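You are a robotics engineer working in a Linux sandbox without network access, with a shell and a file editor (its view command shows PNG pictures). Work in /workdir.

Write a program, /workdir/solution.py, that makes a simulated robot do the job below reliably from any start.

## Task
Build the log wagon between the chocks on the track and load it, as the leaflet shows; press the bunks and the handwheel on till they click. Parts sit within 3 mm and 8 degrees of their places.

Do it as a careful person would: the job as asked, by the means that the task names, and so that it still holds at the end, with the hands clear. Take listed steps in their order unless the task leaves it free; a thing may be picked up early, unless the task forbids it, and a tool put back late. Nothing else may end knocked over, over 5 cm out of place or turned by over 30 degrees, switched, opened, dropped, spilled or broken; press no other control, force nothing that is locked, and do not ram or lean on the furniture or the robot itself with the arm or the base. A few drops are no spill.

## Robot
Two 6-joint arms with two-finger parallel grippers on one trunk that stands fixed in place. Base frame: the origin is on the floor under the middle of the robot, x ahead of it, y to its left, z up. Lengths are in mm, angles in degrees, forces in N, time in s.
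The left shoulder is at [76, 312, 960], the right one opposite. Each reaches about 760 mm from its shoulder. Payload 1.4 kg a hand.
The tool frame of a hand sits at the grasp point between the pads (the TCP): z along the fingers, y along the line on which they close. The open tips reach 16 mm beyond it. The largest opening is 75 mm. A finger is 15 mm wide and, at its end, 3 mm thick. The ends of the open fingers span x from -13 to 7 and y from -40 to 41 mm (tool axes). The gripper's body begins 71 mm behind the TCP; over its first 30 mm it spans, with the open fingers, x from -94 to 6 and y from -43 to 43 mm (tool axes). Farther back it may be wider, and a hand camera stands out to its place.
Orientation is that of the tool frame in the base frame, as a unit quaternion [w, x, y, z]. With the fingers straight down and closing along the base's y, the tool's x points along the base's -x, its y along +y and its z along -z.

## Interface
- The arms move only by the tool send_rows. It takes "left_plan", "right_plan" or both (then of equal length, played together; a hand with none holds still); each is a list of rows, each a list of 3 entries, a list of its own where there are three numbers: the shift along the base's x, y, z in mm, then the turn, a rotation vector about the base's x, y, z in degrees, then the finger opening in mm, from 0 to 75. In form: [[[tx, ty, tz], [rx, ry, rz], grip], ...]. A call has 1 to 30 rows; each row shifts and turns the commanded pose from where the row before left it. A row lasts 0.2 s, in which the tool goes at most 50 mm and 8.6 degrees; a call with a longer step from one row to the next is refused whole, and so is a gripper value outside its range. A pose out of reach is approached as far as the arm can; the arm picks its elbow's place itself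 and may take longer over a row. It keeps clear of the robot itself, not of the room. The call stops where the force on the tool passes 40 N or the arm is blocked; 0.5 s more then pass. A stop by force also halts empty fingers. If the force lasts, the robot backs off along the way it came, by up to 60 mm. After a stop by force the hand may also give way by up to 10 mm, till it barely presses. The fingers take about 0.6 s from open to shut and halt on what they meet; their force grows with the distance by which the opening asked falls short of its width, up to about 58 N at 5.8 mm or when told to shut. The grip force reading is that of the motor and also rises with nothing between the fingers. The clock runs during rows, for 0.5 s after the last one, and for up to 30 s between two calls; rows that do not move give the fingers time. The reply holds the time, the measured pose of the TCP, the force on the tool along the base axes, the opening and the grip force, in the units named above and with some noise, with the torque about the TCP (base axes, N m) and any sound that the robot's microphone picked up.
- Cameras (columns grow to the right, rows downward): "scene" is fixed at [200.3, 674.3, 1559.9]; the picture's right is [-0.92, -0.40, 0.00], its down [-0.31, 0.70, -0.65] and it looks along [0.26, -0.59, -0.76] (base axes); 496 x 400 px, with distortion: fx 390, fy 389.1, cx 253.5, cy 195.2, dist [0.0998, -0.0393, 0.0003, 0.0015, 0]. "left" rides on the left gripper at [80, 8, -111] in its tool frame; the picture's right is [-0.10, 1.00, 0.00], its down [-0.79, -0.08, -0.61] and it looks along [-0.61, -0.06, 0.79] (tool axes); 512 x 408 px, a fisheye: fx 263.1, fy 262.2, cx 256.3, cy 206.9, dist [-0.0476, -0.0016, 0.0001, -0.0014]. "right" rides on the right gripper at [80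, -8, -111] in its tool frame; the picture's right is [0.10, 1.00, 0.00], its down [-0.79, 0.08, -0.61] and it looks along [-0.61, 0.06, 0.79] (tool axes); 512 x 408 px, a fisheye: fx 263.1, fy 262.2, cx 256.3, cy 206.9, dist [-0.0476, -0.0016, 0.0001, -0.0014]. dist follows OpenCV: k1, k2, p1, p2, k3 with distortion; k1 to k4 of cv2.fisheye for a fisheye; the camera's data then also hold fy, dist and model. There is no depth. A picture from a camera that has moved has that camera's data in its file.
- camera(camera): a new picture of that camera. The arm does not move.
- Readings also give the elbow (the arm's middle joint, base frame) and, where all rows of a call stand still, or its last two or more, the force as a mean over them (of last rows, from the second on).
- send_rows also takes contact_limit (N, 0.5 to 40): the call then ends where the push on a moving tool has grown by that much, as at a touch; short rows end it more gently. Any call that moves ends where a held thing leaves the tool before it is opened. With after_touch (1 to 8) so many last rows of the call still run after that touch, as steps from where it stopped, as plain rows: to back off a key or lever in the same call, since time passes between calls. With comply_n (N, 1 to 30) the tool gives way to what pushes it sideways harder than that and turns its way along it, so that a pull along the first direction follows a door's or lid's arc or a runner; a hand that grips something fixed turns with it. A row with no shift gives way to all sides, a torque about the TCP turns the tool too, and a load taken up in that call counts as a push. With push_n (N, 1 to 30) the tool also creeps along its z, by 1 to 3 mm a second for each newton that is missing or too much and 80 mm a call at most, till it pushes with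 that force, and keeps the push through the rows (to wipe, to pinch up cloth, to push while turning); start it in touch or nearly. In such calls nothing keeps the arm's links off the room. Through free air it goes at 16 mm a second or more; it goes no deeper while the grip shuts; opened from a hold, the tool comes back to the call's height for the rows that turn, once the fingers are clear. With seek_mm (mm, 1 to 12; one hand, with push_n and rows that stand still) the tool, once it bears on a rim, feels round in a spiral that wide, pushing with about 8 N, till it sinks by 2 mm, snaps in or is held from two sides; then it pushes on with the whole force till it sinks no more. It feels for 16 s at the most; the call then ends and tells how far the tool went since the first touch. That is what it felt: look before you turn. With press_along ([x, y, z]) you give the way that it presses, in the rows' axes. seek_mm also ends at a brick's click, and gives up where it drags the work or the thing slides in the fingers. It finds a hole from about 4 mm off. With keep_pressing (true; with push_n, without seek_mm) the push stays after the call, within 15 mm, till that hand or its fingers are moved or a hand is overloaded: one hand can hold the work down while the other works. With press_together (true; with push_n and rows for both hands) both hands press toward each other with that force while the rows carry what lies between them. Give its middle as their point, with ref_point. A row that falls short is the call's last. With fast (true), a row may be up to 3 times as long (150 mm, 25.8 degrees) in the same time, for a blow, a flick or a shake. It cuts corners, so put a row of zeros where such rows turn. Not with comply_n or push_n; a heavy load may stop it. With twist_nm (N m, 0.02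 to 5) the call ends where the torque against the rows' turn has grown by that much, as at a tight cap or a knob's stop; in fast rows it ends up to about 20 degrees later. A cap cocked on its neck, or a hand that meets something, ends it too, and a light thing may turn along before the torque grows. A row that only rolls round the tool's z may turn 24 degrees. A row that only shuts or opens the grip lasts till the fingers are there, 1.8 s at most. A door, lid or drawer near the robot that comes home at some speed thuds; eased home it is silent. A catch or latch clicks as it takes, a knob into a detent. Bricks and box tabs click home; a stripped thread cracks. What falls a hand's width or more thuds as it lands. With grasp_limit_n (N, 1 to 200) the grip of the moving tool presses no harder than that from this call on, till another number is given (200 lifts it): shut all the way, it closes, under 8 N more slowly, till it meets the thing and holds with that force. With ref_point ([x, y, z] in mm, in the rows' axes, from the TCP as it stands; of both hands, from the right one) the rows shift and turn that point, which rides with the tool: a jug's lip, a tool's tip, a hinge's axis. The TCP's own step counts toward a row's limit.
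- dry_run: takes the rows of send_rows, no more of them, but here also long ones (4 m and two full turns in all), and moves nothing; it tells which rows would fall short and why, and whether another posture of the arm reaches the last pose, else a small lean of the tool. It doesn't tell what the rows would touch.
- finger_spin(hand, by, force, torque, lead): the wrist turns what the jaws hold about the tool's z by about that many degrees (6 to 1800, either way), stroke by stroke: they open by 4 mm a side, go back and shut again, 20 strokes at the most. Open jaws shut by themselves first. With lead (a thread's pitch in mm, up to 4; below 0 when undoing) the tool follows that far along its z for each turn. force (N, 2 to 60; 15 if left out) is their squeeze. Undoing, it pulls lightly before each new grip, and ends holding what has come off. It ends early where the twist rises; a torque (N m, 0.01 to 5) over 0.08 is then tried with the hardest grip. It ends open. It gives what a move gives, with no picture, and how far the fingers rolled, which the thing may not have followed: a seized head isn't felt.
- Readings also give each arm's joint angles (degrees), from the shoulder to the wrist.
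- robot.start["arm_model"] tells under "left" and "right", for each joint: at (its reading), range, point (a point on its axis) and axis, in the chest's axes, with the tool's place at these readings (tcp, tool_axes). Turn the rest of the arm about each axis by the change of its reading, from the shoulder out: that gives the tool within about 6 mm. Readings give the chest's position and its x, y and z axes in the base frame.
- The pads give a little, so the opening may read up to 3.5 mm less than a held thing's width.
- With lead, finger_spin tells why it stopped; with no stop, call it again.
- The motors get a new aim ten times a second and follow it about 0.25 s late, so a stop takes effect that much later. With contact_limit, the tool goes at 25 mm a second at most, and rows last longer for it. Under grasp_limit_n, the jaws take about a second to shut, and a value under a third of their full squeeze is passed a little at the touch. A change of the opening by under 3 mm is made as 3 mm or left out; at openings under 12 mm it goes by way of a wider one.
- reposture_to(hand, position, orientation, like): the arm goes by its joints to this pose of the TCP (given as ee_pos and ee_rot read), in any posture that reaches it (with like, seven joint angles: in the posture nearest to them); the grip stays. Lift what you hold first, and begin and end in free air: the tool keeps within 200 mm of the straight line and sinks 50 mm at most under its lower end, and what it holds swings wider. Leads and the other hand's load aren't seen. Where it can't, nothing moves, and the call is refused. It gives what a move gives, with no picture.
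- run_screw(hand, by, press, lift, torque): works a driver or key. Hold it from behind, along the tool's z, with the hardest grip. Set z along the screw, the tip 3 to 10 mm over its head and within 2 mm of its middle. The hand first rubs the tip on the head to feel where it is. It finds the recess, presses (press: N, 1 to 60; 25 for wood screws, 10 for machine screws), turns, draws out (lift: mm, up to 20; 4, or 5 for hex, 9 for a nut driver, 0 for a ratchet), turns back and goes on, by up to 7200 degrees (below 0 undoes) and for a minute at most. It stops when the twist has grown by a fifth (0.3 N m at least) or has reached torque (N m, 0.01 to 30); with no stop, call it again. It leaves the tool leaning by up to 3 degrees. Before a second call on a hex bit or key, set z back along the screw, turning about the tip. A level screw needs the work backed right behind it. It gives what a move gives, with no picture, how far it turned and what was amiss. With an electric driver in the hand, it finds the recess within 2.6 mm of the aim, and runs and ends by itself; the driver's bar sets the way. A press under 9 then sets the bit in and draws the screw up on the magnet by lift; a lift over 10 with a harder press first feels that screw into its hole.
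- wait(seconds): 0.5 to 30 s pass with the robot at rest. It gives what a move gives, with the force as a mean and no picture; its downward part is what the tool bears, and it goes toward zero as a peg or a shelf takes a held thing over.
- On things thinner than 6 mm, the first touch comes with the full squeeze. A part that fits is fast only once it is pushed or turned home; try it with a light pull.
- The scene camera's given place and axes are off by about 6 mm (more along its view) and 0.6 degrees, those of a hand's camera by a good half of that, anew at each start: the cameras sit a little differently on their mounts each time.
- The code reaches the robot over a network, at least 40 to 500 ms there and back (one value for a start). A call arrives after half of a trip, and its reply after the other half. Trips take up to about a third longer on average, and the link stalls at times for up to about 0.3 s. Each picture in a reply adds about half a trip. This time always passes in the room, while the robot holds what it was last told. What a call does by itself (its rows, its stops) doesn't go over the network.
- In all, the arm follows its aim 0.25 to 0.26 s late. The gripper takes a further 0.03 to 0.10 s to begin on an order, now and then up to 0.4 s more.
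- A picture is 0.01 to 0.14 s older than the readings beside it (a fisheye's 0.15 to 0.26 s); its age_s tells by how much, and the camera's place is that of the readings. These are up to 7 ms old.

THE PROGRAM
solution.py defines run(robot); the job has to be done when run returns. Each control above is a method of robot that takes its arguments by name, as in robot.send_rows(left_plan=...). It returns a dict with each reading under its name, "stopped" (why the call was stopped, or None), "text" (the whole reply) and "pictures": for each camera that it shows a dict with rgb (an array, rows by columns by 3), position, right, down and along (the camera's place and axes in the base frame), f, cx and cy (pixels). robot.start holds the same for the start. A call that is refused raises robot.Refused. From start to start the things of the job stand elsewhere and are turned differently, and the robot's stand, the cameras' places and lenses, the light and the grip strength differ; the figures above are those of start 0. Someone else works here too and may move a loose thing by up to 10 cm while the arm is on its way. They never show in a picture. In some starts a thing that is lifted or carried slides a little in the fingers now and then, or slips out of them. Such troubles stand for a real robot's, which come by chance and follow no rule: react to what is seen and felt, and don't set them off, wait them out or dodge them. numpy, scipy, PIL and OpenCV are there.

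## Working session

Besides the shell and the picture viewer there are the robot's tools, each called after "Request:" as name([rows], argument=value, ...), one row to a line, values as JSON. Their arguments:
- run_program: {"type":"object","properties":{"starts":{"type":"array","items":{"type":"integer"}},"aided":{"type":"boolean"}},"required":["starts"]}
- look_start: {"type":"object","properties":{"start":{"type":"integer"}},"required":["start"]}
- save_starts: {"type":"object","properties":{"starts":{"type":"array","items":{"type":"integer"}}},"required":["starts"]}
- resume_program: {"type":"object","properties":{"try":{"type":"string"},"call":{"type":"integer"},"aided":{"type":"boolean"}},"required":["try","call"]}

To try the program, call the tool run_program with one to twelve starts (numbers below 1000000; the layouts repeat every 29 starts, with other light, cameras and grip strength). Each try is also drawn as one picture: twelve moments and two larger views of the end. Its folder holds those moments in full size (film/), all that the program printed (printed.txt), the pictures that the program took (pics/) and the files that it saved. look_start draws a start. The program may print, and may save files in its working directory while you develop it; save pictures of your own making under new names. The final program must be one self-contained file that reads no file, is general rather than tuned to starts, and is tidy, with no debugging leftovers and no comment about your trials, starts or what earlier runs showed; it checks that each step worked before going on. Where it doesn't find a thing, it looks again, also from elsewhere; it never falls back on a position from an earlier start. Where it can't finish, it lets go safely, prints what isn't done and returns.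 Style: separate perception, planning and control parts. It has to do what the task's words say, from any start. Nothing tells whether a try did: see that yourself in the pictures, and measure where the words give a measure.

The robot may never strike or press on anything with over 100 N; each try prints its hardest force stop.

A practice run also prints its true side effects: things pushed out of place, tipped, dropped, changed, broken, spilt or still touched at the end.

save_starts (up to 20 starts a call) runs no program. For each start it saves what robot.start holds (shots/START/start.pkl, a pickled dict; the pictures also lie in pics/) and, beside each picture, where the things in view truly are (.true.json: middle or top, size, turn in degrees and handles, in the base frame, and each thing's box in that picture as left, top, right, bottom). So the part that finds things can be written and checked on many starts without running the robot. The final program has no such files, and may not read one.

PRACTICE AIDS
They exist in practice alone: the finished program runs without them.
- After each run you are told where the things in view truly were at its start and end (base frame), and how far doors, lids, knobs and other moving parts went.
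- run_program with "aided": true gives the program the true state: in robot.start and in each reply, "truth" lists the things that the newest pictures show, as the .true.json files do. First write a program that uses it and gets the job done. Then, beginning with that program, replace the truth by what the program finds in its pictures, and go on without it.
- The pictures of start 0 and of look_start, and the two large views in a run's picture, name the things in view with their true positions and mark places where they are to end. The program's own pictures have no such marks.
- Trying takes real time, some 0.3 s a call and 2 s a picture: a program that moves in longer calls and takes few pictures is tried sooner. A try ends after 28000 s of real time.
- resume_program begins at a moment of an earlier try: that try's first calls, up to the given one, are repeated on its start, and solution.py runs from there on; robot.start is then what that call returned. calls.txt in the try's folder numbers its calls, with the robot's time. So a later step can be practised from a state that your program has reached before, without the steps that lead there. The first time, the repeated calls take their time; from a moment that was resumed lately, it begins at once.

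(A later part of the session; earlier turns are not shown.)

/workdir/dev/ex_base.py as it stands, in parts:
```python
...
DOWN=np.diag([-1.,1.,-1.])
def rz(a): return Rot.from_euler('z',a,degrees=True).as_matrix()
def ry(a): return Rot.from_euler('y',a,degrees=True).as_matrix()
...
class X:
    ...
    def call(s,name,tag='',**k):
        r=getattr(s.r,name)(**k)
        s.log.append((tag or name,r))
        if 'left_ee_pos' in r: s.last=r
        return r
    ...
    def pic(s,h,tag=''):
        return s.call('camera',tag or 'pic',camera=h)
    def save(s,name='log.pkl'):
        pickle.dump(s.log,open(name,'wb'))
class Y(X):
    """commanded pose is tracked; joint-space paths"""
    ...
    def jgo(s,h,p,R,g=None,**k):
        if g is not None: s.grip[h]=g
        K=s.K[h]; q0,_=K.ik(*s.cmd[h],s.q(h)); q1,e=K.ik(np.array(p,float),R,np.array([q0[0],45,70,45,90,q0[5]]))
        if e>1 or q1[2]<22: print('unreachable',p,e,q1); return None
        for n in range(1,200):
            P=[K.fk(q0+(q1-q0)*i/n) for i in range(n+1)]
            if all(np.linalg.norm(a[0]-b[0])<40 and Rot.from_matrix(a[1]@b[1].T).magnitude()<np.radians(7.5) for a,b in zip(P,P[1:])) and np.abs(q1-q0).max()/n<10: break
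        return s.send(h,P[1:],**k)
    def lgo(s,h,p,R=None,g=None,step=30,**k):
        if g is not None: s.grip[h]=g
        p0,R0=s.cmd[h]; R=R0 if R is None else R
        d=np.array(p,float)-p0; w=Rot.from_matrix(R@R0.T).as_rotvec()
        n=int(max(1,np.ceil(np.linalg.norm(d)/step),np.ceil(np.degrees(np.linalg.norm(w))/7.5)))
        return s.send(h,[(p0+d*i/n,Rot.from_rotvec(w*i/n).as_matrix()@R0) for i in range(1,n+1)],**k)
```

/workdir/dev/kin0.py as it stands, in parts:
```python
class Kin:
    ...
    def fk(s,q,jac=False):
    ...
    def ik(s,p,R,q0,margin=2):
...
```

View /workdir/v/a.png

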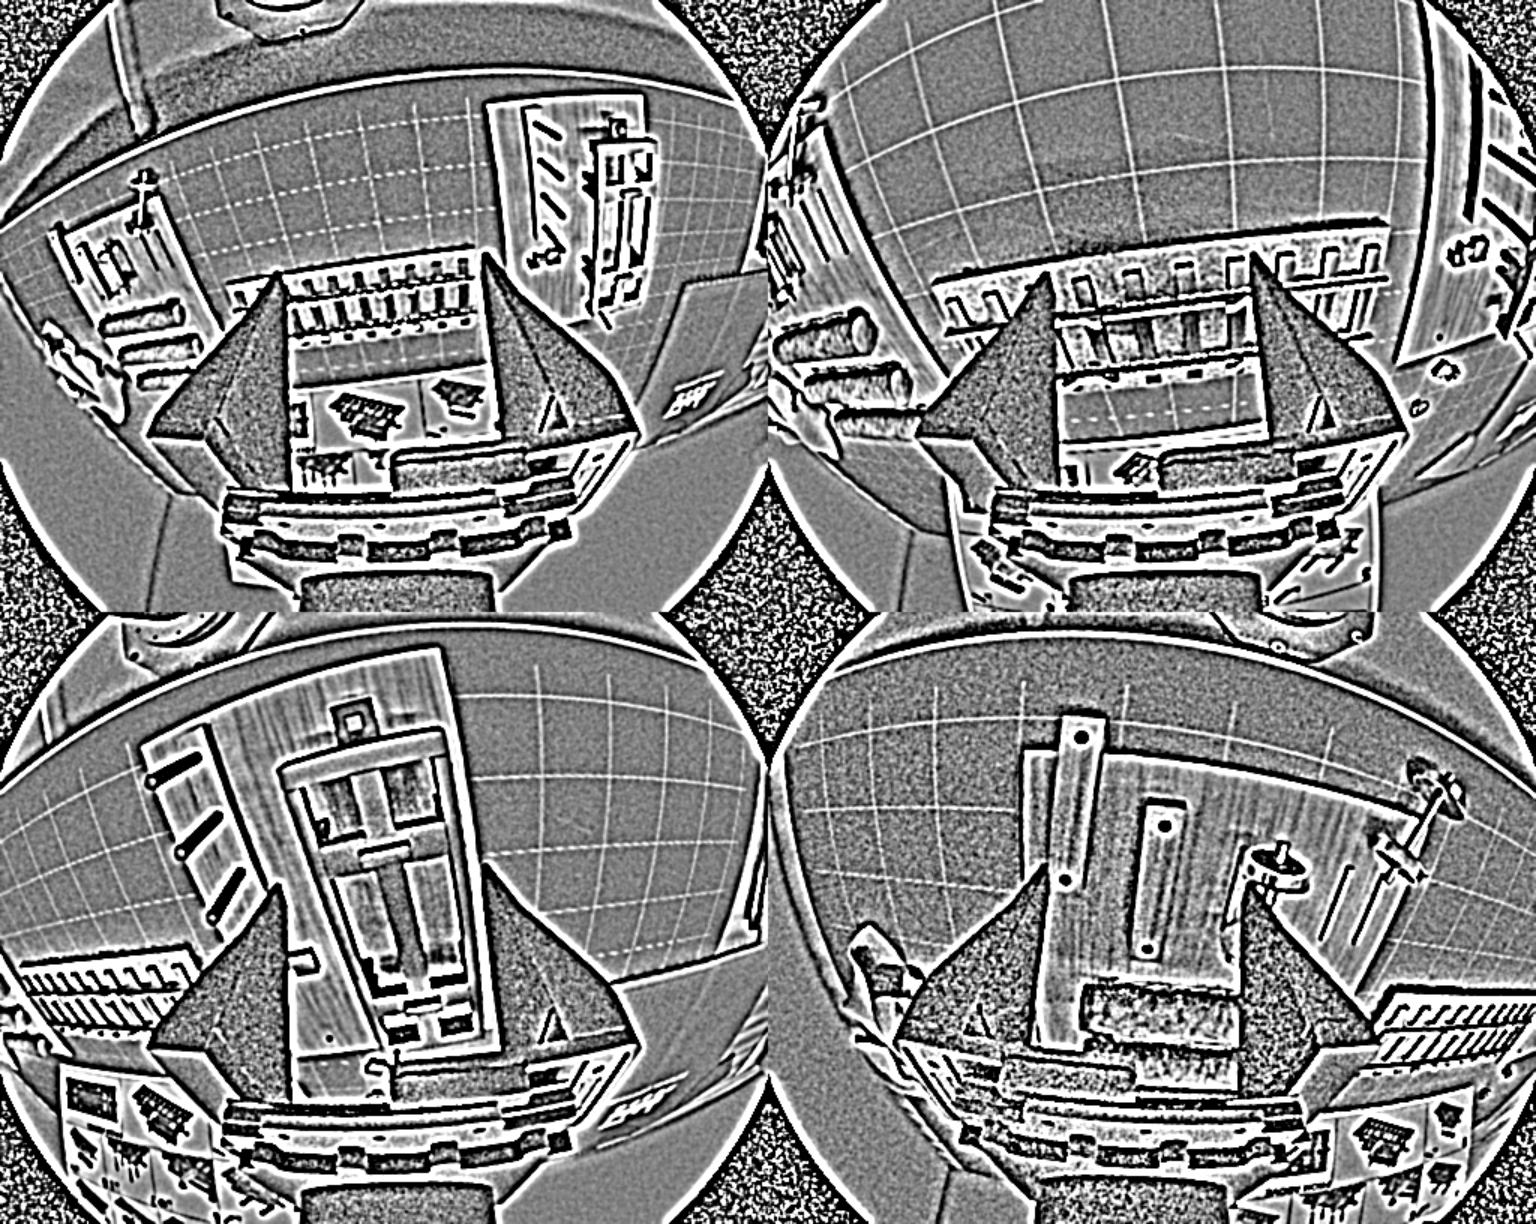

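```bash
mkdir -p /workdir/src; cd /workdir; cat > src/00_head.py <<'EOF'
"""Builds the log wagon on the chocked track and loads it, as the leaflet shows.

Perception registers each hand picture to the grid of the cutting mat and fits models of the parts to it.
Planning chooses grasps that the arms can reach at both the pick and the place, clear of everything else.
Control drives the soft arms by their readings and checks each step. Lengths in mm, angles in degrees.
"""
import itertools

import cv2
import numpy as np
from scipy import ndimage
from scipy.spatial.transform import Rotation

# ======================================================================================================
# Geometry
# ======================================================================================================

EX, EY, EZ = np.eye(3)


def unit(v):
    v = np.asarray(v, float)
    return v / (np.linalg.norm(v, axis=-1, keepdims=True) + 1e-12)


def turn(rotvec_rad):
    return cv2.Rodrigues(np.asarray(rotvec_rad, float))[0]


def about(axis, degrees):
    return turn(unit(axis) * np.radians(degrees))


def rotvec(rot):
    return Rotation.from_matrix(rot).as_rotvec()


def pose(position=(0, 0, 0), rot=None):
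    t = np.eye(4)
    t[:3, 3] = position
    if rot is not None:
        t[:3, :3] = rot
    return t


def flat_pose(x, y, z, yaw=0.0):
    return pose((x, y, z), about(EZ, yaw))


def inverse(t):
    return pose(-t[:3, :3].T @ t[:3, 3], t[:3, :3].T)


def apply(t, points):
    return np.asarray(points, float) @ t[:3, :3].T + t[:3, 3]


def shifted(t, shift):
    return pose(t[:3, 3] + shift, t[:3, :3])


def nudged(t, step):
    """The pose shifted by step[:3] and turned about its own origin by the rotation vector step[3:] (rad)."""
    return pose(t[:3, 3] + step[:3], turn(step[3:]) @ t[:3, :3])


def difference(a, b):
    """The step that nudges pose b into pose a."""
    return np.r_[a[:3, 3] - b[:3, 3], rotvec(a[:3, :3] @ b[:3, :3].T)]


def gap(a, b):
    """Distance (mm) and angle (degrees) between two poses."""
    step = difference(a, b)
    return np.linalg.norm(step[:3]), np.degrees(np.linalg.norm(step[3:]))


def yaw_of(t):
    return np.degrees(np.arctan2(t[1, 0], t[0, 0]))


def wrapped(value, period=360.0):
    return (value + period / 2) % period - period / 2


EOF
cat > src/10_camera.py <<'EOF'
# ======================================================================================================
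# Perception: pictures, and where they were taken from
# ======================================================================================================

MAT_Z = 742.0
GRID = 50.0


class Lens:
    def __init__(self, picture):
        self.focal = np.array([picture["f"], picture.get("fy", picture["f"])], float)
        self.centre = np.array([picture["cx"], picture["cy"]], float)
        self.dist = np.array(picture.get("dist", np.zeros(5)), float)
        self.fisheye = picture.get("model") == "fisheye"
        self.height, self.width = picture["rgb"].shape[:2]
        u, v = np.meshgrid(np.arange(self.width), np.arange(self.height))
        self.pixel_rays = self.rays(np.stack([u, v], -1).reshape(-1, 2)).reshape(self.height, self.width, 3)

    def _radial(self, t):
        d, t2 = self.dist, t * t
        return t * (1 + t2 * (d[0] + t2 * (d[1] + t2 * (d[2] + t2 * d[3]))))

    def project(self, points):
        """Pixels of points given in the camera's axes."""
        if self.fisheye:
            r = np.hypot(points[..., 0], points[..., 1]) + 1e-9
            scale = self._radial(np.minimum(np.arctan2(r, points[..., 2]), 1.6)) / r
            return points[..., :2] * scale[..., None] * self.focal + self.centre
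        depth = np.maximum(points[..., 2], 1.0)
        a, b, d = points[..., 0] / depth, points[..., 1] / depth, self.dist
        r2 = np.minimum(a * a + b * b, 1.5)
        k = 1 + r2 * (d[0] + r2 * (d[1] + r2 * d[4]))
        x = a * k + 2 * d[2] * a * b + d[3] * (r2 + 2 * a * a)
        y = b * k + d[2] * (r2 + 2 * b * b) + 2 * d[3] * a * b
        return np.stack([x, y], -1) * self.focal + self.centre

    def rays(self, pixels):
        """Unit rays, in the camera's axes, through pixels."""
        xy = (np.asarray(pixels, float) - self.centre) / self.focal
        if self.fisheye:
            r = np.linalg.norm(xy, axis=-1) + 1e-9
            angles = np.linspace(0, 1.6, 800)
            t = np.interp(r, self._radial(angles), angles)
            return np.c_[xy * (np.sin(t) / r)[:, None], np.cos(t)]
        flat = cv2.undistortPoints(xy.reshape(-1, 1, 2), np.eye(3), self.dist)[:, 0]
        return unit(np.c_[flat, np.ones(len(flat))])


class View:
    """One picture with the camera's pose in the room."""

    def __init__(self, picture, lens):
        self.lens = lens
        self.rgb = np.ascontiguousarray(picture["rgb"])
        axes = np.array([picture["right"], picture["down"], picture["along"]], float).T
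        self.pose = pose(picture["position"], Rotation.from_matrix(axes).as_matrix())
        self.registered = False
        smooth = cv2.GaussianBlur(self.rgb.astype(np.float32), (0, 0), 1.0) + 4
        red, green, blue = np.log(smooth).transpose(2, 0, 1)
        mat = (green - red > 0.17) & (green - blue > 0.03) & (smooth[..., 1] > 28)
        self.mat = cv2.morphologyEx(mat.astype(np.uint8), cv2.MORPH_OPEN, np.ones((3, 3), np.uint8)) > 0

    def project(self, points):
        return self.lens.project((np.asarray(points, float) - self.pose[:3, 3]) @ self.pose[:3, :3])

    def on_plane(self, pixels, z):
        rays = self.lens.rays(pixels) @ self.pose[:3, :3].T
        return self.pose[:3, 3] + rays * ((z - self.pose[2, 3]) / np.minimum(rays[:, 2], -1e-3))[:, None]


def grid_marks(view):
    """Points on the mat's light lines: their rays, the rays' change along the line, and their weights."""
    closed = cv2.morphologyEx(view.mat.astype(np.uint8), cv2.MORPH_CLOSE, np.ones((3, 3), np.uint8))
    inner = cv2.erode(closed, np.ones((9, 9), np.uint8), borderValue=0) > 0
    if inner.sum() < 1500:
        return None
    light = np.log(view.rgb.astype(np.float32) @ np.float32([0.45, 0.35, 0.2]) + 6)
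    smooth = cv2.GaussianBlur(light, (0, 0), 1.1)
    gx, gy = (cv2.Sobel(smooth, cv2.CV_32F, *d, ksize=1) / 2 for d in ((1, 0), (0, 1)))
    xx, yy = (cv2.Sobel(smooth, cv2.CV_32F, *d, ksize=1) for d in ((2, 0), (0, 2)))
    xy = cv2.Sobel(gx, cv2.CV_32F, 0, 1, ksize=1) / 2
    tensor = [cv2.GaussianBlur(a * inner, (0, 0), 3.0) for a in (gx * gx, gx * gy, gy * gy)]
    across = 0.5 * np.arctan2(2 * tensor[1], tensor[0] - tensor[2])
    clean = np.hypot(2 * tensor[1], tensor[0] - tensor[2]) / (tensor[0] + tensor[2] + 1e-12)
    c, s = np.cos(across), np.sin(across)
    bend = -(xx * c * c + 2 * xy * c * s + yy * s * s)
    offset = (gx * c + gy * s) / np.maximum(bend, 1e-6)
    noise = 1.48 * np.median(np.abs(bend[inner]))
    v, u = np.nonzero(inner & (bend > 2.5 * noise) & (np.abs(offset) < 0.6) & (clean > 0.45))
    if len(u) < 80:
        return None
    normal = np.c_[c[v, u], s[v, u]]
    pixels = np.c_[u, v] + normal * offset[v, u, None]
    rays = view.lens.rays(pixels)
    along = view.lens.rays(pixels + normal[:, ::-1] * [-1, 1]) - rays
    return rays, unit(along), np.minimum(bend[v, u] / (5 * noise), 1.0) * clean[v, u]


def level_by_lines(marks, rot):
    """The camera's turn that makes the marks run along the mat's two axes."""
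    rays, along, weight = marks
    planes = np.cross(rays, along)
    for width in (0.2, 0.12, 0.08, 0.05, 0.04, 0.03):
        n, r = planes @ rot.T, rays @ rot.T
        lever = np.sqrt(1.001 - r[:, :2] ** 2)
        axis = np.argmin(np.abs(n[:, :2]) / lever, 1)
        rows = np.arange(len(n))
        error = n[rows, axis] / lever[rows, axis]
        jac = np.cross(n, np.eye(3)[axis]) / lever[rows, axis, None]
        w = weight * (r[:, 2] < -0.25) / (1 + (error / width) ** 2) ** 2
        rot = turn(-np.linalg.solve(jac.T @ (jac * w[:, None]) + 0.5 * np.eye(3), jac.T @ (w * error))) @ rot
    return rot


def fit_grid(marks, camera, origin, widths, spread):
    """Fits the camera's pose so that the marks fall on the grid's lines.

    Gives the pose, its information matrix and the share of the marks that agree."""
    rays, along, weight = marks
    rows, first = np.arange(len(rays)), camera
    prior = np.diag(1 / np.asarray(spread, float) ** 2)
    for width in widths:
        r = rays @ camera[:3, :3].T
        n = np.cross(r, along @ camera[:3, :3].T)
        runs = np.argmin(np.abs(n[:, :2]) / np.sqrt(1.001 - r[:, :2] ** 2), 1)
        reach = (MAT_Z - camera[2, 3]) / np.minimum(r[:, 2], -0.05)
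        level = (camera[:3, 3] + r * reach[:, None])[rows, 1 - runs] - origin[1 - runs]
        slope = np.eye(3)[1 - runs] - EZ * (r[rows, 1 - runs] / np.minimum(r[:, 2], -0.05))[:, None]
        per_pixel = np.linalg.norm(slope, axis=1) * reach / 260
        error = wrapped(level, GRID) / per_pixel
        jac = np.c_[slope, np.cross(r * reach[:, None], slope)] / per_pixel[:, None]
        usable = weight * (per_pixel < 4.0) * (r[:, 2] < -0.2)
        w = usable * np.clip(1 - (error / (3 * width)) ** 2, 0, 1) ** 2
        information = jac.T @ (jac * w[:, None])
        pull = prior @ difference(camera, first)
        camera = nudged(camera, -np.linalg.solve(information + prior, jac.T @ (w * error) + pull))
    return camera, information, (usable * (np.abs(error) < 0.8)).sum() / (usable.sum() + 20)


def search_grid(marks, camera, origin):
    """A first guess of the camera's place over the grid, and of the grid's origin if that is not known."""
    rays, along, weight = marks
    r = rays @ camera[:3, :3].T
    n = np.cross(r, along @ camera[:3, :3].T)
    runs = np.argmin(np.abs(n[:, :2]) / np.sqrt(1.001 - r[:, :2] ** 2), 1)
    flat = r[:, :2] / -np.minimum(r[:, 2], -0.05)[:, None]
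    weight = weight / (1 + (flat ** 2).sum(1)) ** 1.5
    heights = camera[2, 3] - MAT_Z + np.arange(-22, 22.1, 1.0)
    waves = np.stack([np.exp(2j * np.pi / GRID * np.outer(heights, flat[runs != k, k])) @ weight[runs != k]
                      for k in (0, 1)], 1)
    best = np.argmax(np.abs(waves).sum(1))
    line = camera[:2, 3] + np.angle(waves[best]) * GRID / (2 * np.pi)
    if origin is None:
        origin = line
    shift = np.r_[wrapped(origin - line, GRID), MAT_Z + heights[best] - camera[2, 3]]
    return shifted(camera, shift), origin


EOF
cat > dev/load.py <<'EOF'
import glob,pickle,json,time,sys,os
for _f in sorted(glob.glob('/workdir/src/*.py')): exec(compile(open(_f).read(),_f,'exec'))
np.set_printoptions(precision=2, suppress=True, linewidth=200)
EOF
cat > /tmp/t.py <<'EOF'
exec(open('dev/load.py').read())
for run in('004_start0','005_start4'):
  L=pickle.load(open(f'runs/{run}/log.pkl','rb'))
  for i,(t,r) in enumerate(L):
    for c,p in r['pictures'].items():
        if c=='scene': continue
        v=View(p,Lens(p)); t0=time.time(); m=grid_marks(v)
        if m is None: print(i,c,None); continue
        cam=pose(v.pose[:3,3],level_by_lines(m,v.pose[:3,:3]))
        d0=np.degrees(difference(cam,v.pose)[3:])
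        cam,o=search_grid(m,cam,np.zeros(2))
        cam,info,sh=fit_grid(m,cam,np.zeros(2),[4,3,2,1.5,1,.7,.5,.5],[20,20,20,.1,.1,.1])
        d=difference(cam,v.pose); sd=np.sqrt(np.diag(np.linalg.inv(info+1e-6*np.eye(6))))
        print(i,c,len(m[0]),v.pose[:3,3],d0,d[:3],np.degrees(d[3:]),'%.2f'%sh,sd[:3],np.degrees(sd[3:]),'%.2fs'%(time.time()-t0))
EOF
python3 /tmp/t.py
```

```text
0 right 164 [ 191.3 -454.5 1071.6] [ 4.05 -4.97  3.02] [65.83  5.71  4.61] [0.83 2.62 2.81] 0.71 [3.28 5.85 4.57] [0.69 0.64 0.43] 0.01s
0 left 459 [ 171.5  485.  1072.2] [-5.44 -3.12 -2.43] [ 28.03 -18.34  24.24] [-5.43  3.83 -1.56] 0.49 [2.84 1.8  2.28] [0.19 0.39 0.15] 0.01s
2 left 925 [ 316.  169. 1108.] [-1.27 -2.19 -3.24] [ 11.41 -42.06  -2.88] [ 1.34 -0.44 -2.58] 0.93 [0.81 0.64 0.5 ] [0.08 0.12 0.04] 0.01s
5 left 455 [ 392.2  108.9 1070.8] [-1.18 -0.8  -2.29] [  8.51 -42.32  -1.17] [ 2.82  0.63 -1.2 ] 0.90 [1.08 1.1  0.94] [0.13 0.19 0.08] 0.01s
7 left 391 [ 489.6  103.9 1037. ] [ 2.76  1.07 -1.29] [  6.49   6.97 -11.16] [ 3.47  2.46 -0.8 ] 0.91 [1.53 1.11 1.44] [0.11 0.33 0.11] 0.01s
9 left 460 [ 485.2  189.1 1041.7] [ 3.17 -1.94  0.09] [11.47  6.21  4.22] [ 2.38 -0.12 -0.24] 0.91 [1.4  1.53 1.09] [0.15 0.25 0.12] 0.01s
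11 left 305 [ 485.8  105.  1042.4] [ 4.5  -1.06 -1.95] [  8.16   6.66 -10.79] [ 3.14  1.59 -1.39] 0.88 [1.6  1.43 1.47] [0.14 0.32 0.14] 0.01s
13 left 408 [ 479.5  106.5 1041.8] [ 1.99 -1.88 -2.52] [ 5.24  7.73 -7.47] [ 3.59  1.76 -0.99] 0.92 [1.76 1.07 1.62] [0.12 0.36 0.11] 0.01s
15 left 1922 [428.2 104.4 933.2] [-1.01 -0.13 -3.41] [ 5.65  9.47 -3.38] [ 2.15  0.72 -2.13] 0.97 [0.22 0.17 0.08] [0.04 0.06 0.02] 0.01s
18 left 2091 [ 412.3  389.2 1020.8] [-1.91 -1.18 -2.16] [12.09  6.15  0.28] [ 0.53  0.69 -1.85] 0.97 [0.27 0.28 0.12] [0.04 0.05 0.02] 0.01s
20 left 2135 [ 420.2  391.  1011.3] [-3.33 -1.01 -2.52] [ 12.05 -44.24  -0.34] [ 0.53  0.96 -1.95] 0.97 [0.27 0.25 0.11] [0.04 0.05 0.02] 0.02s
22 left 1937 [379.8 408.  960.7] [-1.22 -0.98 -2.52] [11.6   3.66 -0.12] [ 0.51  1.59 -1.89] 0.98 [0.27 0.21 0.12] [0.03 0.07 0.02] 0.02s
24 left 1751 [ 499.7  481.7 1011.9] [-0.08 -2.85 -0.04] [12.93  0.05 -1.51] [ 0.56  0.94 -1.39] 0.96 [0.27 0.3  0.18] [0.06 0.05 0.02] 0.01s
26 left 1656 [496.  479.7 962.5] [-0.67 -1.4  -0.89] [12.45  0.69 -0.72] [ 0.4   1.13 -1.68] 0.95 [0.2  0.21 0.14] [0.05 0.04 0.02] 0.01s
28 right 918 [ 370.8 -205.5 1011.9] [ 3.83 -1.4   4.98] [14.96 54.14  2.75] [-2.    1.78  3.09] 0.93 [0.97 0.64 0.35] [0.1  0.2  0.03] 0.01s
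30 right 1253 [ 366.8 -238.3  923.6] [ 0.07 -0.26  3.82] [14.66  4.28  4.75] [-1.83  2.6   2.79] 0.95 [0.4  0.25 0.21] [0.05 0.12 0.02] 0.01s
32 right 1131 [ 340.1 -139.1  925.5] [-2.33  0.19  4.06] [16.15  2.08  2.29] [-2.54  1.82  3.14] 0.94 [0.37 0.26 0.22] [0.05 0.11 0.03] 0.01s
0 right 1135 [ 186.7  -69.1 1095.6] [ 2.58 -1.76  1.16] [10.31 49.27  4.43] [-1.97  1.65  0.55] 0.94 [0.71 0.48 0.34] [0.05 0.11 0.03] 0.01s
0 left 1984 [ 261.4  209.  1072.3] [-0.22  1.73 -0.84] [13.04 12.22  2.51] [ 0.59  3.45 -1.  ] 0.97 [0.42 0.29 0.21] [0.04 0.07 0.02] 0.01s
3 left 344 [536.9 224.8 998.7] [-0.01 -2.64 -2.82] [ 61.43  14.21 -11.9 ] [ 1.36  3.88 -1.07] 0.91 [1.95 1.8  2.59] [0.3  0.29 0.24] 0.01s
5 left 724 [493.  228.7 921.6] [ 0.86  1.97 -0.73] [  9.89  14.77 -10.46] [ 1.21  4.04 -1.32] 0.95 [0.59 0.73 0.44] [0.11 0.11 0.11] 0.01s
7 left 1390 [451.5 229.6 845.8] [ 2.2   3.22 -1.47] [11.89 14.08 -9.2 ] [ 1.4   4.22 -1.23] 0.97 [0.11 0.15 0.14] [0.04 0.07 0.04] 0.01s
9 left None
11 left 157 [494.7 135.2 919.3] [-0.86  1.58 -1.93] [ 16.12 -33.74  -7.18] [ 2.19  3.26 -1.39] 0.80 [1.75 0.95 1.41] [0.16 0.48 0.11] 0.01s
13 left 1286 [455.4 137.2 845.9] [ 2.21  3.08 -1.65] [ 13.02  18.9  -10.66] [ 2.48  3.88 -1.54] 0.94 [0.13 0.14 0.15] [0.03 0.07 0.04] 0.01s
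18 right 383 [501.  -50.4 927.1] [-1.96  1.75 -1.16] [ 7.94 -2.75 -3.89] [-2.03  2.79  0.93] 0.92 [0.87 0.65 1.05] [0.1  0.28 0.08] 0.01s
20 right 1187 [456.4 -54.5 847.8] [-3.38  3.31  0.67] [ 7.03 -6.87 -5.91] [-1.97  2.39  0.71] 0.93 [0.13 0.14 0.18] [0.03 0.08 0.04] 0.01s
22 right 563 [ 537.6 -141.3  998.5] [-1.28 -2.09  1.3 ] [54.82 -1.9  -6.24] [-1.39  2.46  0.53] 0.94 [1.24 1.56 1.74] [0.18 0.2  0.18] 0.01s
24 right 1033 [ 494.9 -145.   922. ] [-1.56  0.22  0.61] [ 6.34 -2.79 -4.67] [-1.49  2.86  0.55] 0.97 [0.4  0.46 0.29] [0.07 0.09 0.06] 0.01s
26 right 1461 [ 451.  -144.5  845. ] [-2.41  1.25 -0.04] [ 5.9  -4.77 -4.81] [-1.42  2.61  0.71] 0.96 [0.13 0.18 0.17] [0.04 0.06 0.04] 0.01s
```

```bash
cd /workdir; cat >> dev/ex_base.py <<'EOF'
def look(x,h,target,az,el,dist,up=22,via=None,tag='pic'):
    """camera sees target from azimuth az (direction of view) and elevation el"""
    tilt=90-el+up-37.6
    R=rz(az)@ry(-tilt)@DOWN
    d=rz(az)@np.array([np.cos(np.radians(el)),0,-np.sin(np.radians(el))])
    cam=np.array(target,float)-d*dist
    p=cam-R@np.array([80,8 if h=='left' else -8,-111])
    K=x.K[h]; q1,e=K.ik(p,R,np.array([0,45,70,45,90,0.]))
    if e>1 or q1[2]<22: print('unreachable',target,az,el,e,q1); return
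    x.jgo(h,p+[0,0,70],R,hold=0); x.lgo(h,p,R,hold=2); x.pic(h,tag); x.lgo(h,p+[0,0,70],R,hold=0)
EOF
cat > dev/ex3.py <<'EOF'
def run(robot):
    x=Y(robot)
    try:
        h='right'; x.jgo(h,[350,-350,950],DOWN)
        h='left'
        for az in(0,-45,45): look(x,h,[440,100,770],az,75,150,tag='track')
        look(x,h,[435,155,770],0,80,135,tag='track')
        look(x,h,[415,155,770],0,30,110,up=35,tag='track')
        look(x,h,[415,45,770],-15,35,110,up=35,tag='track')
        look(x,h,[435,155,770],-70,45,130,up=30,tag='track')
        for az in(0,-90,90): look(x,h,[401,402,800],az,85,170,tag='frame')
        look(x,h,[480,395,800],-90,80,150,tag='frame')
        look(x,h,[320,410,800],-90,80,150,tag='frame')
        look(x,h,[460,420,780],-70,25,150,up=35,tag='frame')
        look(x,h,[345,435,780],-80,25,130,up=35,tag='frame')
        look(x,h,[290,412,790],0,40,110,up=35,tag='frame')
        look(x,h,[505,385,795],60,45,130,up=30,tag='frame')
        look(x,h,[426,312,760],0,85,165,tag='coupler')
        look(x,h,[490,286,760],45,55,120,up=30,tag='coupler')
        look(x,h,[490,286,760],0,60,130,up=30,tag='coupler')
        look(x,h,[426,312,760],60,55,130,up=30,tag='coupler')
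        look(x,h,[627,332,748],0,60,130,up=30,tag='wheel')
        look(x,h,[627,332,748],40,50,110,up=38,tag='wheel')
        look(x,h,[330,320,780],70,45,140,up=30,tag='stake')
        x.jgo(h,[350,350,950],DOWN)
        h='right'
        for az in(0,80,-80): look(x,h,[310,-160,768],az,75,145,tag='wheelset')
        look(x,h,[310,-160,768],80,45,115,up=35,tag='wheelset')
        look(x,h,[310,-160,768],20,50,115,up=35,tag='wheelset')
        look(x,h,[292,-56,764],100,65,130,up=30,tag='wheelset')
        for az in(0,80): look(x,h,[290,-250,760],az,75,150,tag='bunk')
        look(x,h,[290,-250,760],60,45,130,up=35,tag='bunk')
        look(x,h,[450,-170,770],0,80,190,tag='log')
        look(x,h,[450,-230,770],70,40,140,up=35,tag='log')
    finally:
        x.save()
EOF
cat dev/ex_base.py dev/kin0.py dev/ex3.py > solution.py
```

```text
(no output)
```

Request:
run_program(starts=[4])

```text
start 4: the program crashed; ended at 46 s after 31 calls; force stops 0; side effects: none; picture: runs/006_start4/film.png
truly, at the start (base frame, mm): wheelset middle [292.0, -56.0, 764.0], turned 33.0 degrees; wheelset middle [310.0, -160.0, 768.0], turned -88.0 degrees; wagon frame middle [401.0, 402.0, 785.0], turned -5.0 degrees; knuckle coupler middle [426.0, 312.0, 756.0], turned -95.0 degrees; knuckle coupler middle [490.0, 286.0, 756.0], turned -42.0 degrees; stake middle [272.0, 325.0, 783.0], turned -95.0 degrees; stake middle [309.0, 321.0, 783.0], turned -95.0 degrees; stake middle [346.0, 318.0, 783.0], turned -95.0 degrees; stake middle [383.0, 315.0, 783.0], turned -95.0 degrees; log middle [506.0, -169.0, 765.0], turned -88.0 degrees; log middle [450.0, -170.0, 765.0], turned -88.0 degrees; log middle [394.0, -172.0, 765.0], turned -88.0 degrees; log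 bunk middle [272.0, -230.0, 757.0], turned 98.0 degrees; log bunk middle [313.0, -292.0, 755.0], turned 78.0 degrees; brake handwheel middle [627.0, 332.0, 748.0], turned -155.0 degrees; chocked track middle [435.0, 100.0, 758.0], turned -90.0 degrees
truly, at the end (base frame, mm): wheelset middle [292.0, -56.0, 764.0], turned 33.0 degrees; wheelset middle [310.0, -160.0, 768.0], turned -88.0 degrees; wagon frame middle [401.0, 402.0, 785.0], turned -5.0 degrees; knuckle coupler middle [426.0, 312.0, 756.0], turned -95.0 degrees; knuckle coupler middle [490.0, 286.0, 756.0], turned -42.0 degrees; stake middle [272.0, 325.0, 783.0], turned -95.0 degrees; stake middle [309.0, 321.0, 783.0], turned -95.0 degrees; stake middle [346.0, 318.0, 783.0], turned -95.0 degrees; stake middle [383.0, 315.0, 783.0], turned -95.0 degrees; log middle [506.0, -169.0, 765.0], turned -88.0 degrees; log middle [450.0, -170.0, 765.0], turned -88.0 degrees; log middle [394.0, -172.0, 765.0], turned -88.0 degrees; log bunk middle [272.0, -230.0, 757.0], turned 98.0 degrees; log bunk middle [313.0, -292.0, 755.0], turned 78.0 degrees; brake handwheel middle [627.0, 332.0, 748.0], turned -155.0 degrees; wagon frame board middle [398.0, 362.0, 752.0], turned -95.0 degrees
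, 2.1, 0.6] [ 39.9  19.1 115.   -5.2 110.   16.4] []
21 left [457.99  25.2  828.75] err [-2.29  1.3   1.15] [0.04 0.25 0.41] None [-1.0, 0.2, 1.8] [ 40.   29.  118.9 -17.2 109.7  16.3] []
23 left [457.99  25.2  898.75] err [ 3.61 -2.1   0.35] [-0.99 -0.91  0.36] None [1.2, -0.6, -1.6] [ 39.7  20.4 113.8  -5.3 109.5  16.1] []
24 left [440.84 115.57 892.33] err [4.96 0.93 1.47] [ 0.5  -0.88  1.85] None [-3.3, 0.7, -0.2] [ 19.   20.  104.5  28.5  63.4 -43. ] []
25 left [440.84 115.57 822.33] err [-1.34  1.63  1.57] [0.58 0.3  0.65] None [0.2, 0.0, 2.0] [ 19.   26.9 111.9  15.8  62.6 -44.1] []
27 left [440.84 115.57 892.33] err [ 4.96 -0.57 -1.93] [ 0.21 -1.12  0.51] None [0.1, 0.2, -2.1] [ 19.   20.4 104.8  27.9  62.5 -44.2] []
unreachable [444.4  394.   915.53] 35.45960951270381 [-11.55  52.86  45.07  86.    92.12 -11.37]
28 left [444.4  394.   845.53] err [2.5  2.   2.57] [-0.4  -0.62 -0.54] None [-6.1, -1.0, -0.4] [-11.9  53.8  58.9  77.2  91.7 -12.3] []
30 left [444.4  394.   915.53] err [ 20.3    5.2  -24.73] [ 0.54 -5.33 -0.4 ] None [4.9, 0.8, -1.0] [-11.8  52.1  50.8  82.1  91.7 -12.1] ['left hand out of reach, approached as far as the arm can: row 3 (row 3: joint 4 at its end (1 is at the shoulder); short by 16.0 mm and 0.0 degrees)']
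Traceback (most recent call last):
  File "solution.py", line 116, in run
    for az in(0,-90,90): look(x,h,[401,402,800],az,85,170,tag='frame')
                         ~~~~^^^^^^^^^^^^^^^^^^^^^^^^^^^^^^^^^^^^^^^^^
  File "solution.py", line 76, in look
    x.jgo(h,p+[0,0,70],R,hold=0); x.lgo(h,p,R,hold=2); x.pic(h,tag); x.lgo(h,p+[0,0,70],R,hold=0)
    ~~~~~^^^^^^^^^^^^^^^^^^^^^^^
  File "solution.py", line 60, in jgo
    return s.send(h,P[1:],**k)
           ~~~~~~^^^^^^^^^^^^^
  File "solution.py", line 48, in send
    for i in range(0,len(rows),30): r=s.call('send_rows',**{h+'_plan':rows[i:i+30]},**k)
                                      ~~~~~~^^^^^^^^^^^^^^^^^^^^^^^^^^^^^^^^^^^^^^^^^^^^
  File "solution.py", line 16, in call
    r=getattr(s.r,name)(**k)
Refused: row 1 steps farther than a row can; nothing moved
```

```bash
cd /workdir; d=$(ls -d runs/*|tail -1); echo $d; grep -c . $d/printed.txt; grep -E "unreach|reach|stop" $d/printed.txt | cut -c1-200
```

```text
runs/006_start4
50
unreachable [480.01  92.   873.06] 14.73401213081266 [24.11 67.52 24.33 86.   89.76 24.09]
unreachable [462.63  66.05 873.06] 15.049540406081636 [ 31.51  67.54  24.29  86.    90.14 -13.51]
unreachable [444.4  394.   915.53] 35.45960951270381 [-11.55  52.86  45.07  86.    92.12 -11.37]
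30 left [444.4  394.   915.53] err [ 20.3    5.2  -24.73] [ 0.54 -5.33 -0.4 ] None [4.9, 0.8, -1.0] [-11.8  52.1  50.8  82.1  91.7 -12.1] ['left hand out of reach, approached as far as the arm can: ro
```

```bash
cd /workdir; python3 - <<'EOF'
s=open('dev/ex_base.py').read()
s=s.replace("    x.jgo(h,p+[0,0,70],R,hold=0); x.lgo(h,p,R,hold=2); x.pic(h,tag); x.lgo(h,p+[0,0,70],R,hold=0)","    hi=K.fk(q1+[0,-14,0,0,0,0])\n    x.jgo(h,*hi,hold=0); x.jgo(h,p,R,hold=2); x.pic(h,tag); x.jgo(h,*hi,hold=0)")
open('dev/ex_base.py','w').write(s)
s=open('dev/ex3.py').read()
s=s.replace("x.jgo(h,[350,-350,950],DOWN)","x.jgo(h,[350,-350,930],ry(-10)@DOWN)").replace("x.jgo(h,[350,350,950],DOWN)","x.jgo(h,[350,350,930],ry(-10)@DOWN)")
open('dev/ex3.py','w').write(s)
EOF
cat dev/ex_base.py dev/kin0.py dev/ex3.py > solution.py
```

```text
(no output)
```

Request:
run_program(starts=[4])

```text
start 4: the program ran to its end; ended at 204 s after 126 calls; force stops 0; side effects: none; picture: runs/007_start4/film.png
truly, at the start (base frame, mm): wheelset middle [292.0, -56.0, 764.0], turned 33.0 degrees; wheelset middle [310.0, -160.0, 768.0], turned -88.0 degrees; wagon frame middle [401.0, 402.0, 785.0], turned -5.0 degrees; knuckle coupler middle [426.0, 312.0, 756.0], turned -95.0 degrees; knuckle coupler middle [490.0, 286.0, 756.0], turned -42.0 degrees; stake middle [272.0, 325.0, 783.0], turned -95.0 degrees; stake middle [309.0, 321.0, 783.0], turned -95.0 degrees; stake middle [346.0, 318.0, 783.0], turned -95.0 degrees; stake middle [383.0, 315.0, 783.0], turned -95.0 degrees; log middle [506.0, -169.0, 765.0], turned -88.0 degrees; log middle [450.0, -170.0, 765.0], turned -88.0 degrees; log middle [394.0, -172.0, 765.0], turned -88.0 degrees; log bunk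 middle [272.0, -230.0, 757.0], turned 98.0 degrees; log bunk middle [313.0, -292.0, 755.0], turned 78.0 degrees; brake handwheel middle [627.0, 332.0, 748.0], turned -155.0 degrees; chocked track middle [435.0, 100.0, 758.0], turned -90.0 degrees
truly, at the end (base frame, mm): wheelset middle [292.0, -56.0, 764.0], turned 33.0 degrees; wheelset middle [310.0, -160.0, 768.0], turned -88.0 degrees; wagon frame middle [401.0, 402.0, 785.0], turned -5.0 degrees; knuckle coupler middle [426.0, 312.0, 756.0], turned -95.0 degrees; knuckle coupler middle [490.0, 286.0, 756.0], turned -42.0 degrees; stake middle [272.0, 325.0, 783.0], turned -95.0 degrees; stake middle [309.0, 321.0, 783.0], turned -95.0 degrees; stake middle [346.0, 318.0, 783.0], turned -95.0 degrees; stake middle [383.0, 315.0, 783.0], turned -95.0 degrees; log middle [506.0, -169.0, 765.0], turned -88.0 degrees; log middle [450.0, -170.0, 765.0], turned -88.0 degrees; log middle [394.0, -172.0, 765.0], turned -88.0 degrees; log bunk middle [272.0, -230.0, 757.0], turned 98.0 degrees; brake handwheel middle [627.0, 332.0, 748.0], turned -155.0 degrees; wagon frame board middle [398.0, 362.0, 752.0], turned -95.0 degrees; wheel and log board middle [392.0, -172.0, 748.0], turned -88.0 degrees
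err [2.09 1.05 1.84] [ 0.46 -0.7  -1.35] None [-0.1, -1.3, 0.0] [ 53.3  13.3 113.   26.6  78.3 -44.3] []
104 right [274.64  -3.63 799.82] err [1.56 1.63 2.18] [ 0.01 -0.21 -0.59] None [-2.0, -1.6, 0.4] [ 53.2  27.6 112.1  28.   77.6 -45. ] []
106 right [291.73  19.22 888.2 ] err [ 2.77 -2.02 -0.9 ] [-0.5   0.26 -0.92] None [1.3, 3.0, 0.1] [ 52.8  14.1 112.1  28.2  77.7 -45.1] []
107 right [ 362.24 -236.05  859.81] err [ 2.16 -0.95 -1.01] [ 0.18 -0.54  1.49] None [2.9, 0.3, 0.1] [ 10.2  11.2 120.   34.8  89.5   8.8] []
108 right [ 330.   -242.    793.05] err [-0.2  -1.3   1.05] [ 0.46 -0.14  0.46] None [-2.2, 0.0, 0.6] [ 10.   24.7 120.1  35.5  89.5   9.5] []
110 right [ 362.25 -236.07  859.9 ] err [-1.95 -1.43 -1.6 ] [0.04 0.4  0.69] None [0.3, -0.1, -0.8] [ 10.2  11.2 120.1  35.6  89.6   9.5] []
111 right [ 318.35 -192.41  852.1 ] err [-2.85 -0.69 -1.9 ] [ 0.47  0.94 -1.44] None [2.8, 1.6, -0.1] [ 29.5   3.2 132.3  31.5  89.8 -48.9] []
112 right [ 289.07 -209.21  793.06] err [ 0.33  1.41 -1.06] [ 0.53  0.14 -0.55] None [-2.1, -1.0, 0.9] [ 29.7  17.2 132.1  31.   89.9 -49.8] []
114 right [ 318.36 -192.4   852.1 ] err [ 0.74 -0.9  -2.1 ] [ 0.1   0.5  -0.53] None [0.4, 1.1, -1.1] [ 29.4   3.6 132.   31.1  90.2 -50. ] []
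115 right [ 329.96 -206.92  884.1 ] err [-1.86 -5.38 -4.9 ] [-1.58  0.86 -0.37] None [1.4, -1.5, 0.3] [  5.7 -19.  155.    3.4  58.1 -46.6] []
116 right [ 304.07 -209.63  823.9 ] err [-0.67 -1.97  3.1 ] [-0.2  -0.7   0.18] None [-2.6, 1.5, -0.4] [  5.6  -6.7 155.3   3.   56.8 -46.3] []
118 right [ 330.   -206.93  884.05] err [-1.3  -2.97  0.15] [-0.53  0.35 -0.02] None [1.2, -1.0, 0.6] [  5.5 -19.7 154.8   3.5  57.  -46.3] []
119 right [ 501.8  -157.47  945.79] err [5.9  3.67 0.61] [ 1.12 -1.59  1.67] None [-4.3, -1.7, -0.9] [15.9 51.  38.1 80.5 87.7 14.3] []
120 right [ 485.78 -162.    838.83] err [1.42 0.6  0.07] [ 0.47 -0.32  0.32] None [1.7, -0.2, 1.0] [15.8 65.1 37.9 81.9 88.1 15.3] []
122 right [ 501.8  -157.46  945.74] err [ 1.8   0.36 -2.14] [ 0.17 -0.05  0.4 ] None [4.9, 1.2, 0.2] [15.8 51.9 37.1 82.3 88.2 15.3] []
123 right [ 469.27 -199.79  938.  ] err [-3.87 -2.81 -4.8 ] [-0.36  2.78 -1.66] None [3.5, 1.1, 0.2] [  2.   10.2 114.4  21.   48.1 -57.7] []
124 right [ 452.25 -200.38  843.74] err [0.95 1.78 0.76] [-0.13 -0.25  0.14] None [-1.3, -0.2, 1.0] [  2.3  23.6 115.   18.7  47.2 -58.9] []
126 right [ 469.25 -199.79  938.02] err [-1.65  1.99 -2.02] [-0.13  0.26  0.13] None [2.5, -0.8, 0.5] [  2.4   9.7 115.4  18.9  47.3 -58.9] []
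```

```bash
cd /workdir; d=$(ls -d runs/*|tail -1); echo $d; grep -c . $d/printed.txt; grep -E "unreach|reach|stop" $d/printed.txt | cut -c1-200
```

```text
runs/007_start4
98
unreachable [460, 420, 780] -70 25 9.264804979247913 [ -34.15   48.36   76.23   80.51   30.77 -116.  ]
unreachable [345, 435, 780] -80 25 89.75580063726896 [ -42.78   40.92   95.27   86.     41.23 -116.  ]
unreachable [627, 332, 748] 0 60 29.19748023345122 [-2.26 75.17 30.   50.13 89.14 -2.09]
```

```bash
cd /workdir; cat > dev/reg.py <<'EOF'
def regall(run,origin=np.zeros(2)):
    L=pickle.load(open(f'runs/{run}/log.pkl','rb')); V=[]; lens={}
    for i,(t,r) in enumerate(L):
        if 'left_ee_pos' in r: last=r
        for c,p in r['pictures'].items():
            if c=='scene': continue
            if c not in lens: lens[c]=Lens(p)
            v=View(p,lens[c]); m=grid_marks(v); v.tag=t; v.i=i; v.hand=c; v.read=v.pose; v.reading=last; v.share=0; v.info=np.zeros((6,6))
            if m is not None:
                cam=pose(v.pose[:3,3],level_by_lines(m,v.pose[:3,:3]))
                cam,o=search_grid(m,cam,origin)
                v.pose,v.info,v.share=fit_grid(m,cam,origin,[4,3,2,1.5,1,.7,.5,.5],[20,20,20,.1,.1,.1])
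            V.append(v)
    return L,V
def crop(v,centre,half=80,sc=4,gamma=0.7,lines=()):
    u=np.round(v.project(centre)).astype(int); 
    im=cv2.warpAffine(v.rgb[:,:,::-1],np.array([[-sc,0,sc*(u[0]+half)],[0,-sc,sc*(u[1]+half)]],float),(2*half*sc,2*half*sc),flags=cv2.INTER_CUBIC)
    im=(255*(im/255.)**gamma).astype(np.uint8)
    for l in lines:
        q=(u+half-v.project(l))*sc
        cv2.polylines(im,[np.round(q*16).astype(np.int32)],False,(255,255,0),1,cv2.LINE_AA,4)
    cv2.putText(im,str(v.i),(5,18),0,0.6,(0,255,255),2)
    return im
def sheet(ims,cols,name='v/a.png'):
    ims=list(ims)
    while len(ims)%cols: ims.append(ims[0]*0)
    cv2.imwrite(name,np.vstack([np.hstack(ims[i:i+cols]) for i in range(0,len(ims),cols)]))
EOF
cat > /tmp/t.py <<'EOF'
exec(open('dev/load.py').read()); exec(open('dev/reg.py').read())
L,V=regall('007_start4',np.array([-10.,0]))
for v in V:
    d=difference(v.pose,v.read); print(v.i,v.tag,v.hand,'%.2f'%v.share,d[:3],np.degrees(d[3:]))
pickle.dump([(v.i,v.pose) for v in V],open('/tmp/poses.pkl','wb'))
sheet([crop(v,[435,130,765],110,3) for v in V if v.tag=='track'][:6],3)
EOF
python3 /tmp/t.py
```

```text
0 start right 0.94 [ 0.31 49.27  4.43] [-1.97  1.65  0.55]
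0 start left 0.97 [ 3.04 12.22  2.51] [ 0.59  3.45 -1.  ]
4 track left 0.93 [  2.37 -34.71   1.44] [ 1.34  3.63 -1.04]
8 track left 0.94 [ 8.25 17.1   0.27] [ 1.73  3.99 -1.05]
12 track left 0.95 [-0.39 10.27 -1.21] [ 1.21  3.31 -1.15]
16 track left 0.92 [  2.74 -35.64   2.82] [ 0.72  3.44 -0.81]
20 track left 0.00 [0. 0. 0.] [0. 0. 0.]
24 track left 0.85 [  6.3   21.59 -11.48] [ 4.12  2.73 -1.26]
28 track left 0.92 [ 5.84 13.07 -6.5 ] [ 1.28  3.72 -1.27]
32 frame left 0.96 [  4.06 -41.95   3.76] [-2.43  3.17 -0.6 ]
36 frame left 0.96 [11.35  8.03 -6.46] [-0.78  4.47 -0.76]
40 frame left 0.93 [ 3.13 -1.86  2.59] [-2.88  2.   -0.7 ]
44 frame left 0.95 [10.5   7.62 -7.03] [-1.15  4.7  -0.89]
48 frame left 0.94 [10.18  7.73 -8.22] [-1.41  4.35 -0.66]
52 frame left 0.97 [ 2.45  0.04 -9.8 ] [-2.35  2.89 -1.01]
56 frame left 0.98 [-4.59  4.12 -3.87] [-1.    4.27 -1.38]
60 coupler left 0.98 [  3.37 -40.21   4.77] [-1.08  3.45 -0.6 ]
64 coupler left 0.92 [-3.64  7.35 -1.44] [-0.4   4.21 -1.33]
68 coupler left 0.96 [ 0.31 11.11 -0.86] [-0.12  4.04 -1.  ]
72 coupler left 0.92 [-4.38  3.75 -1.53] [-0.57  3.87 -1.42]
76 wheel left 0.91 [-7.91  9.21 -5.93] [-0.28  4.42 -1.27]
80 stake left 0.96 [-5.19  4.97 -4.83] [-0.05  4.26 -1.33]
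85 wheelset right 0.94 [ 0.83 -0.47  7.05] [-1.03  2.21  0.63]
89 wheelset right 0.78 [ 4.79 -4.43  4.09] [-1.26  1.87  0.34]
93 wheelset right 0.51 [25.18 -6.76 27.61] [ 4.8  -0.53  3.77]
97 wheelset right 0.86 [ 0.61 -7.87 -0.68] [-1.2   1.98  0.24]
101 wheelset right 0.92 [-2.46 -5.24 -0.13] [-1.55  2.09  0.87]
105 wheelset right 0.83 [ 5.9  -6.99  2.38] [-2.32  1.54  0.54]
109 bunk right 0.97 [0.8  1.98 7.14] [-0.39  2.02  0.64]
113 bunk right 0.87 [ 5.04 -4.5   4.57] [-0.58  2.18  0.22]
117 bunk right 0.50 [-8.55 -0.59 23.67] [-5.91 -1.49  0.53]
121 log right 0.95 [0.58 1.46 6.13] [-0.68  2.15  0.55]
125 log right 0.92 [-0.47 -3.12 -1.63] [0.05 2.17 0.23]
```

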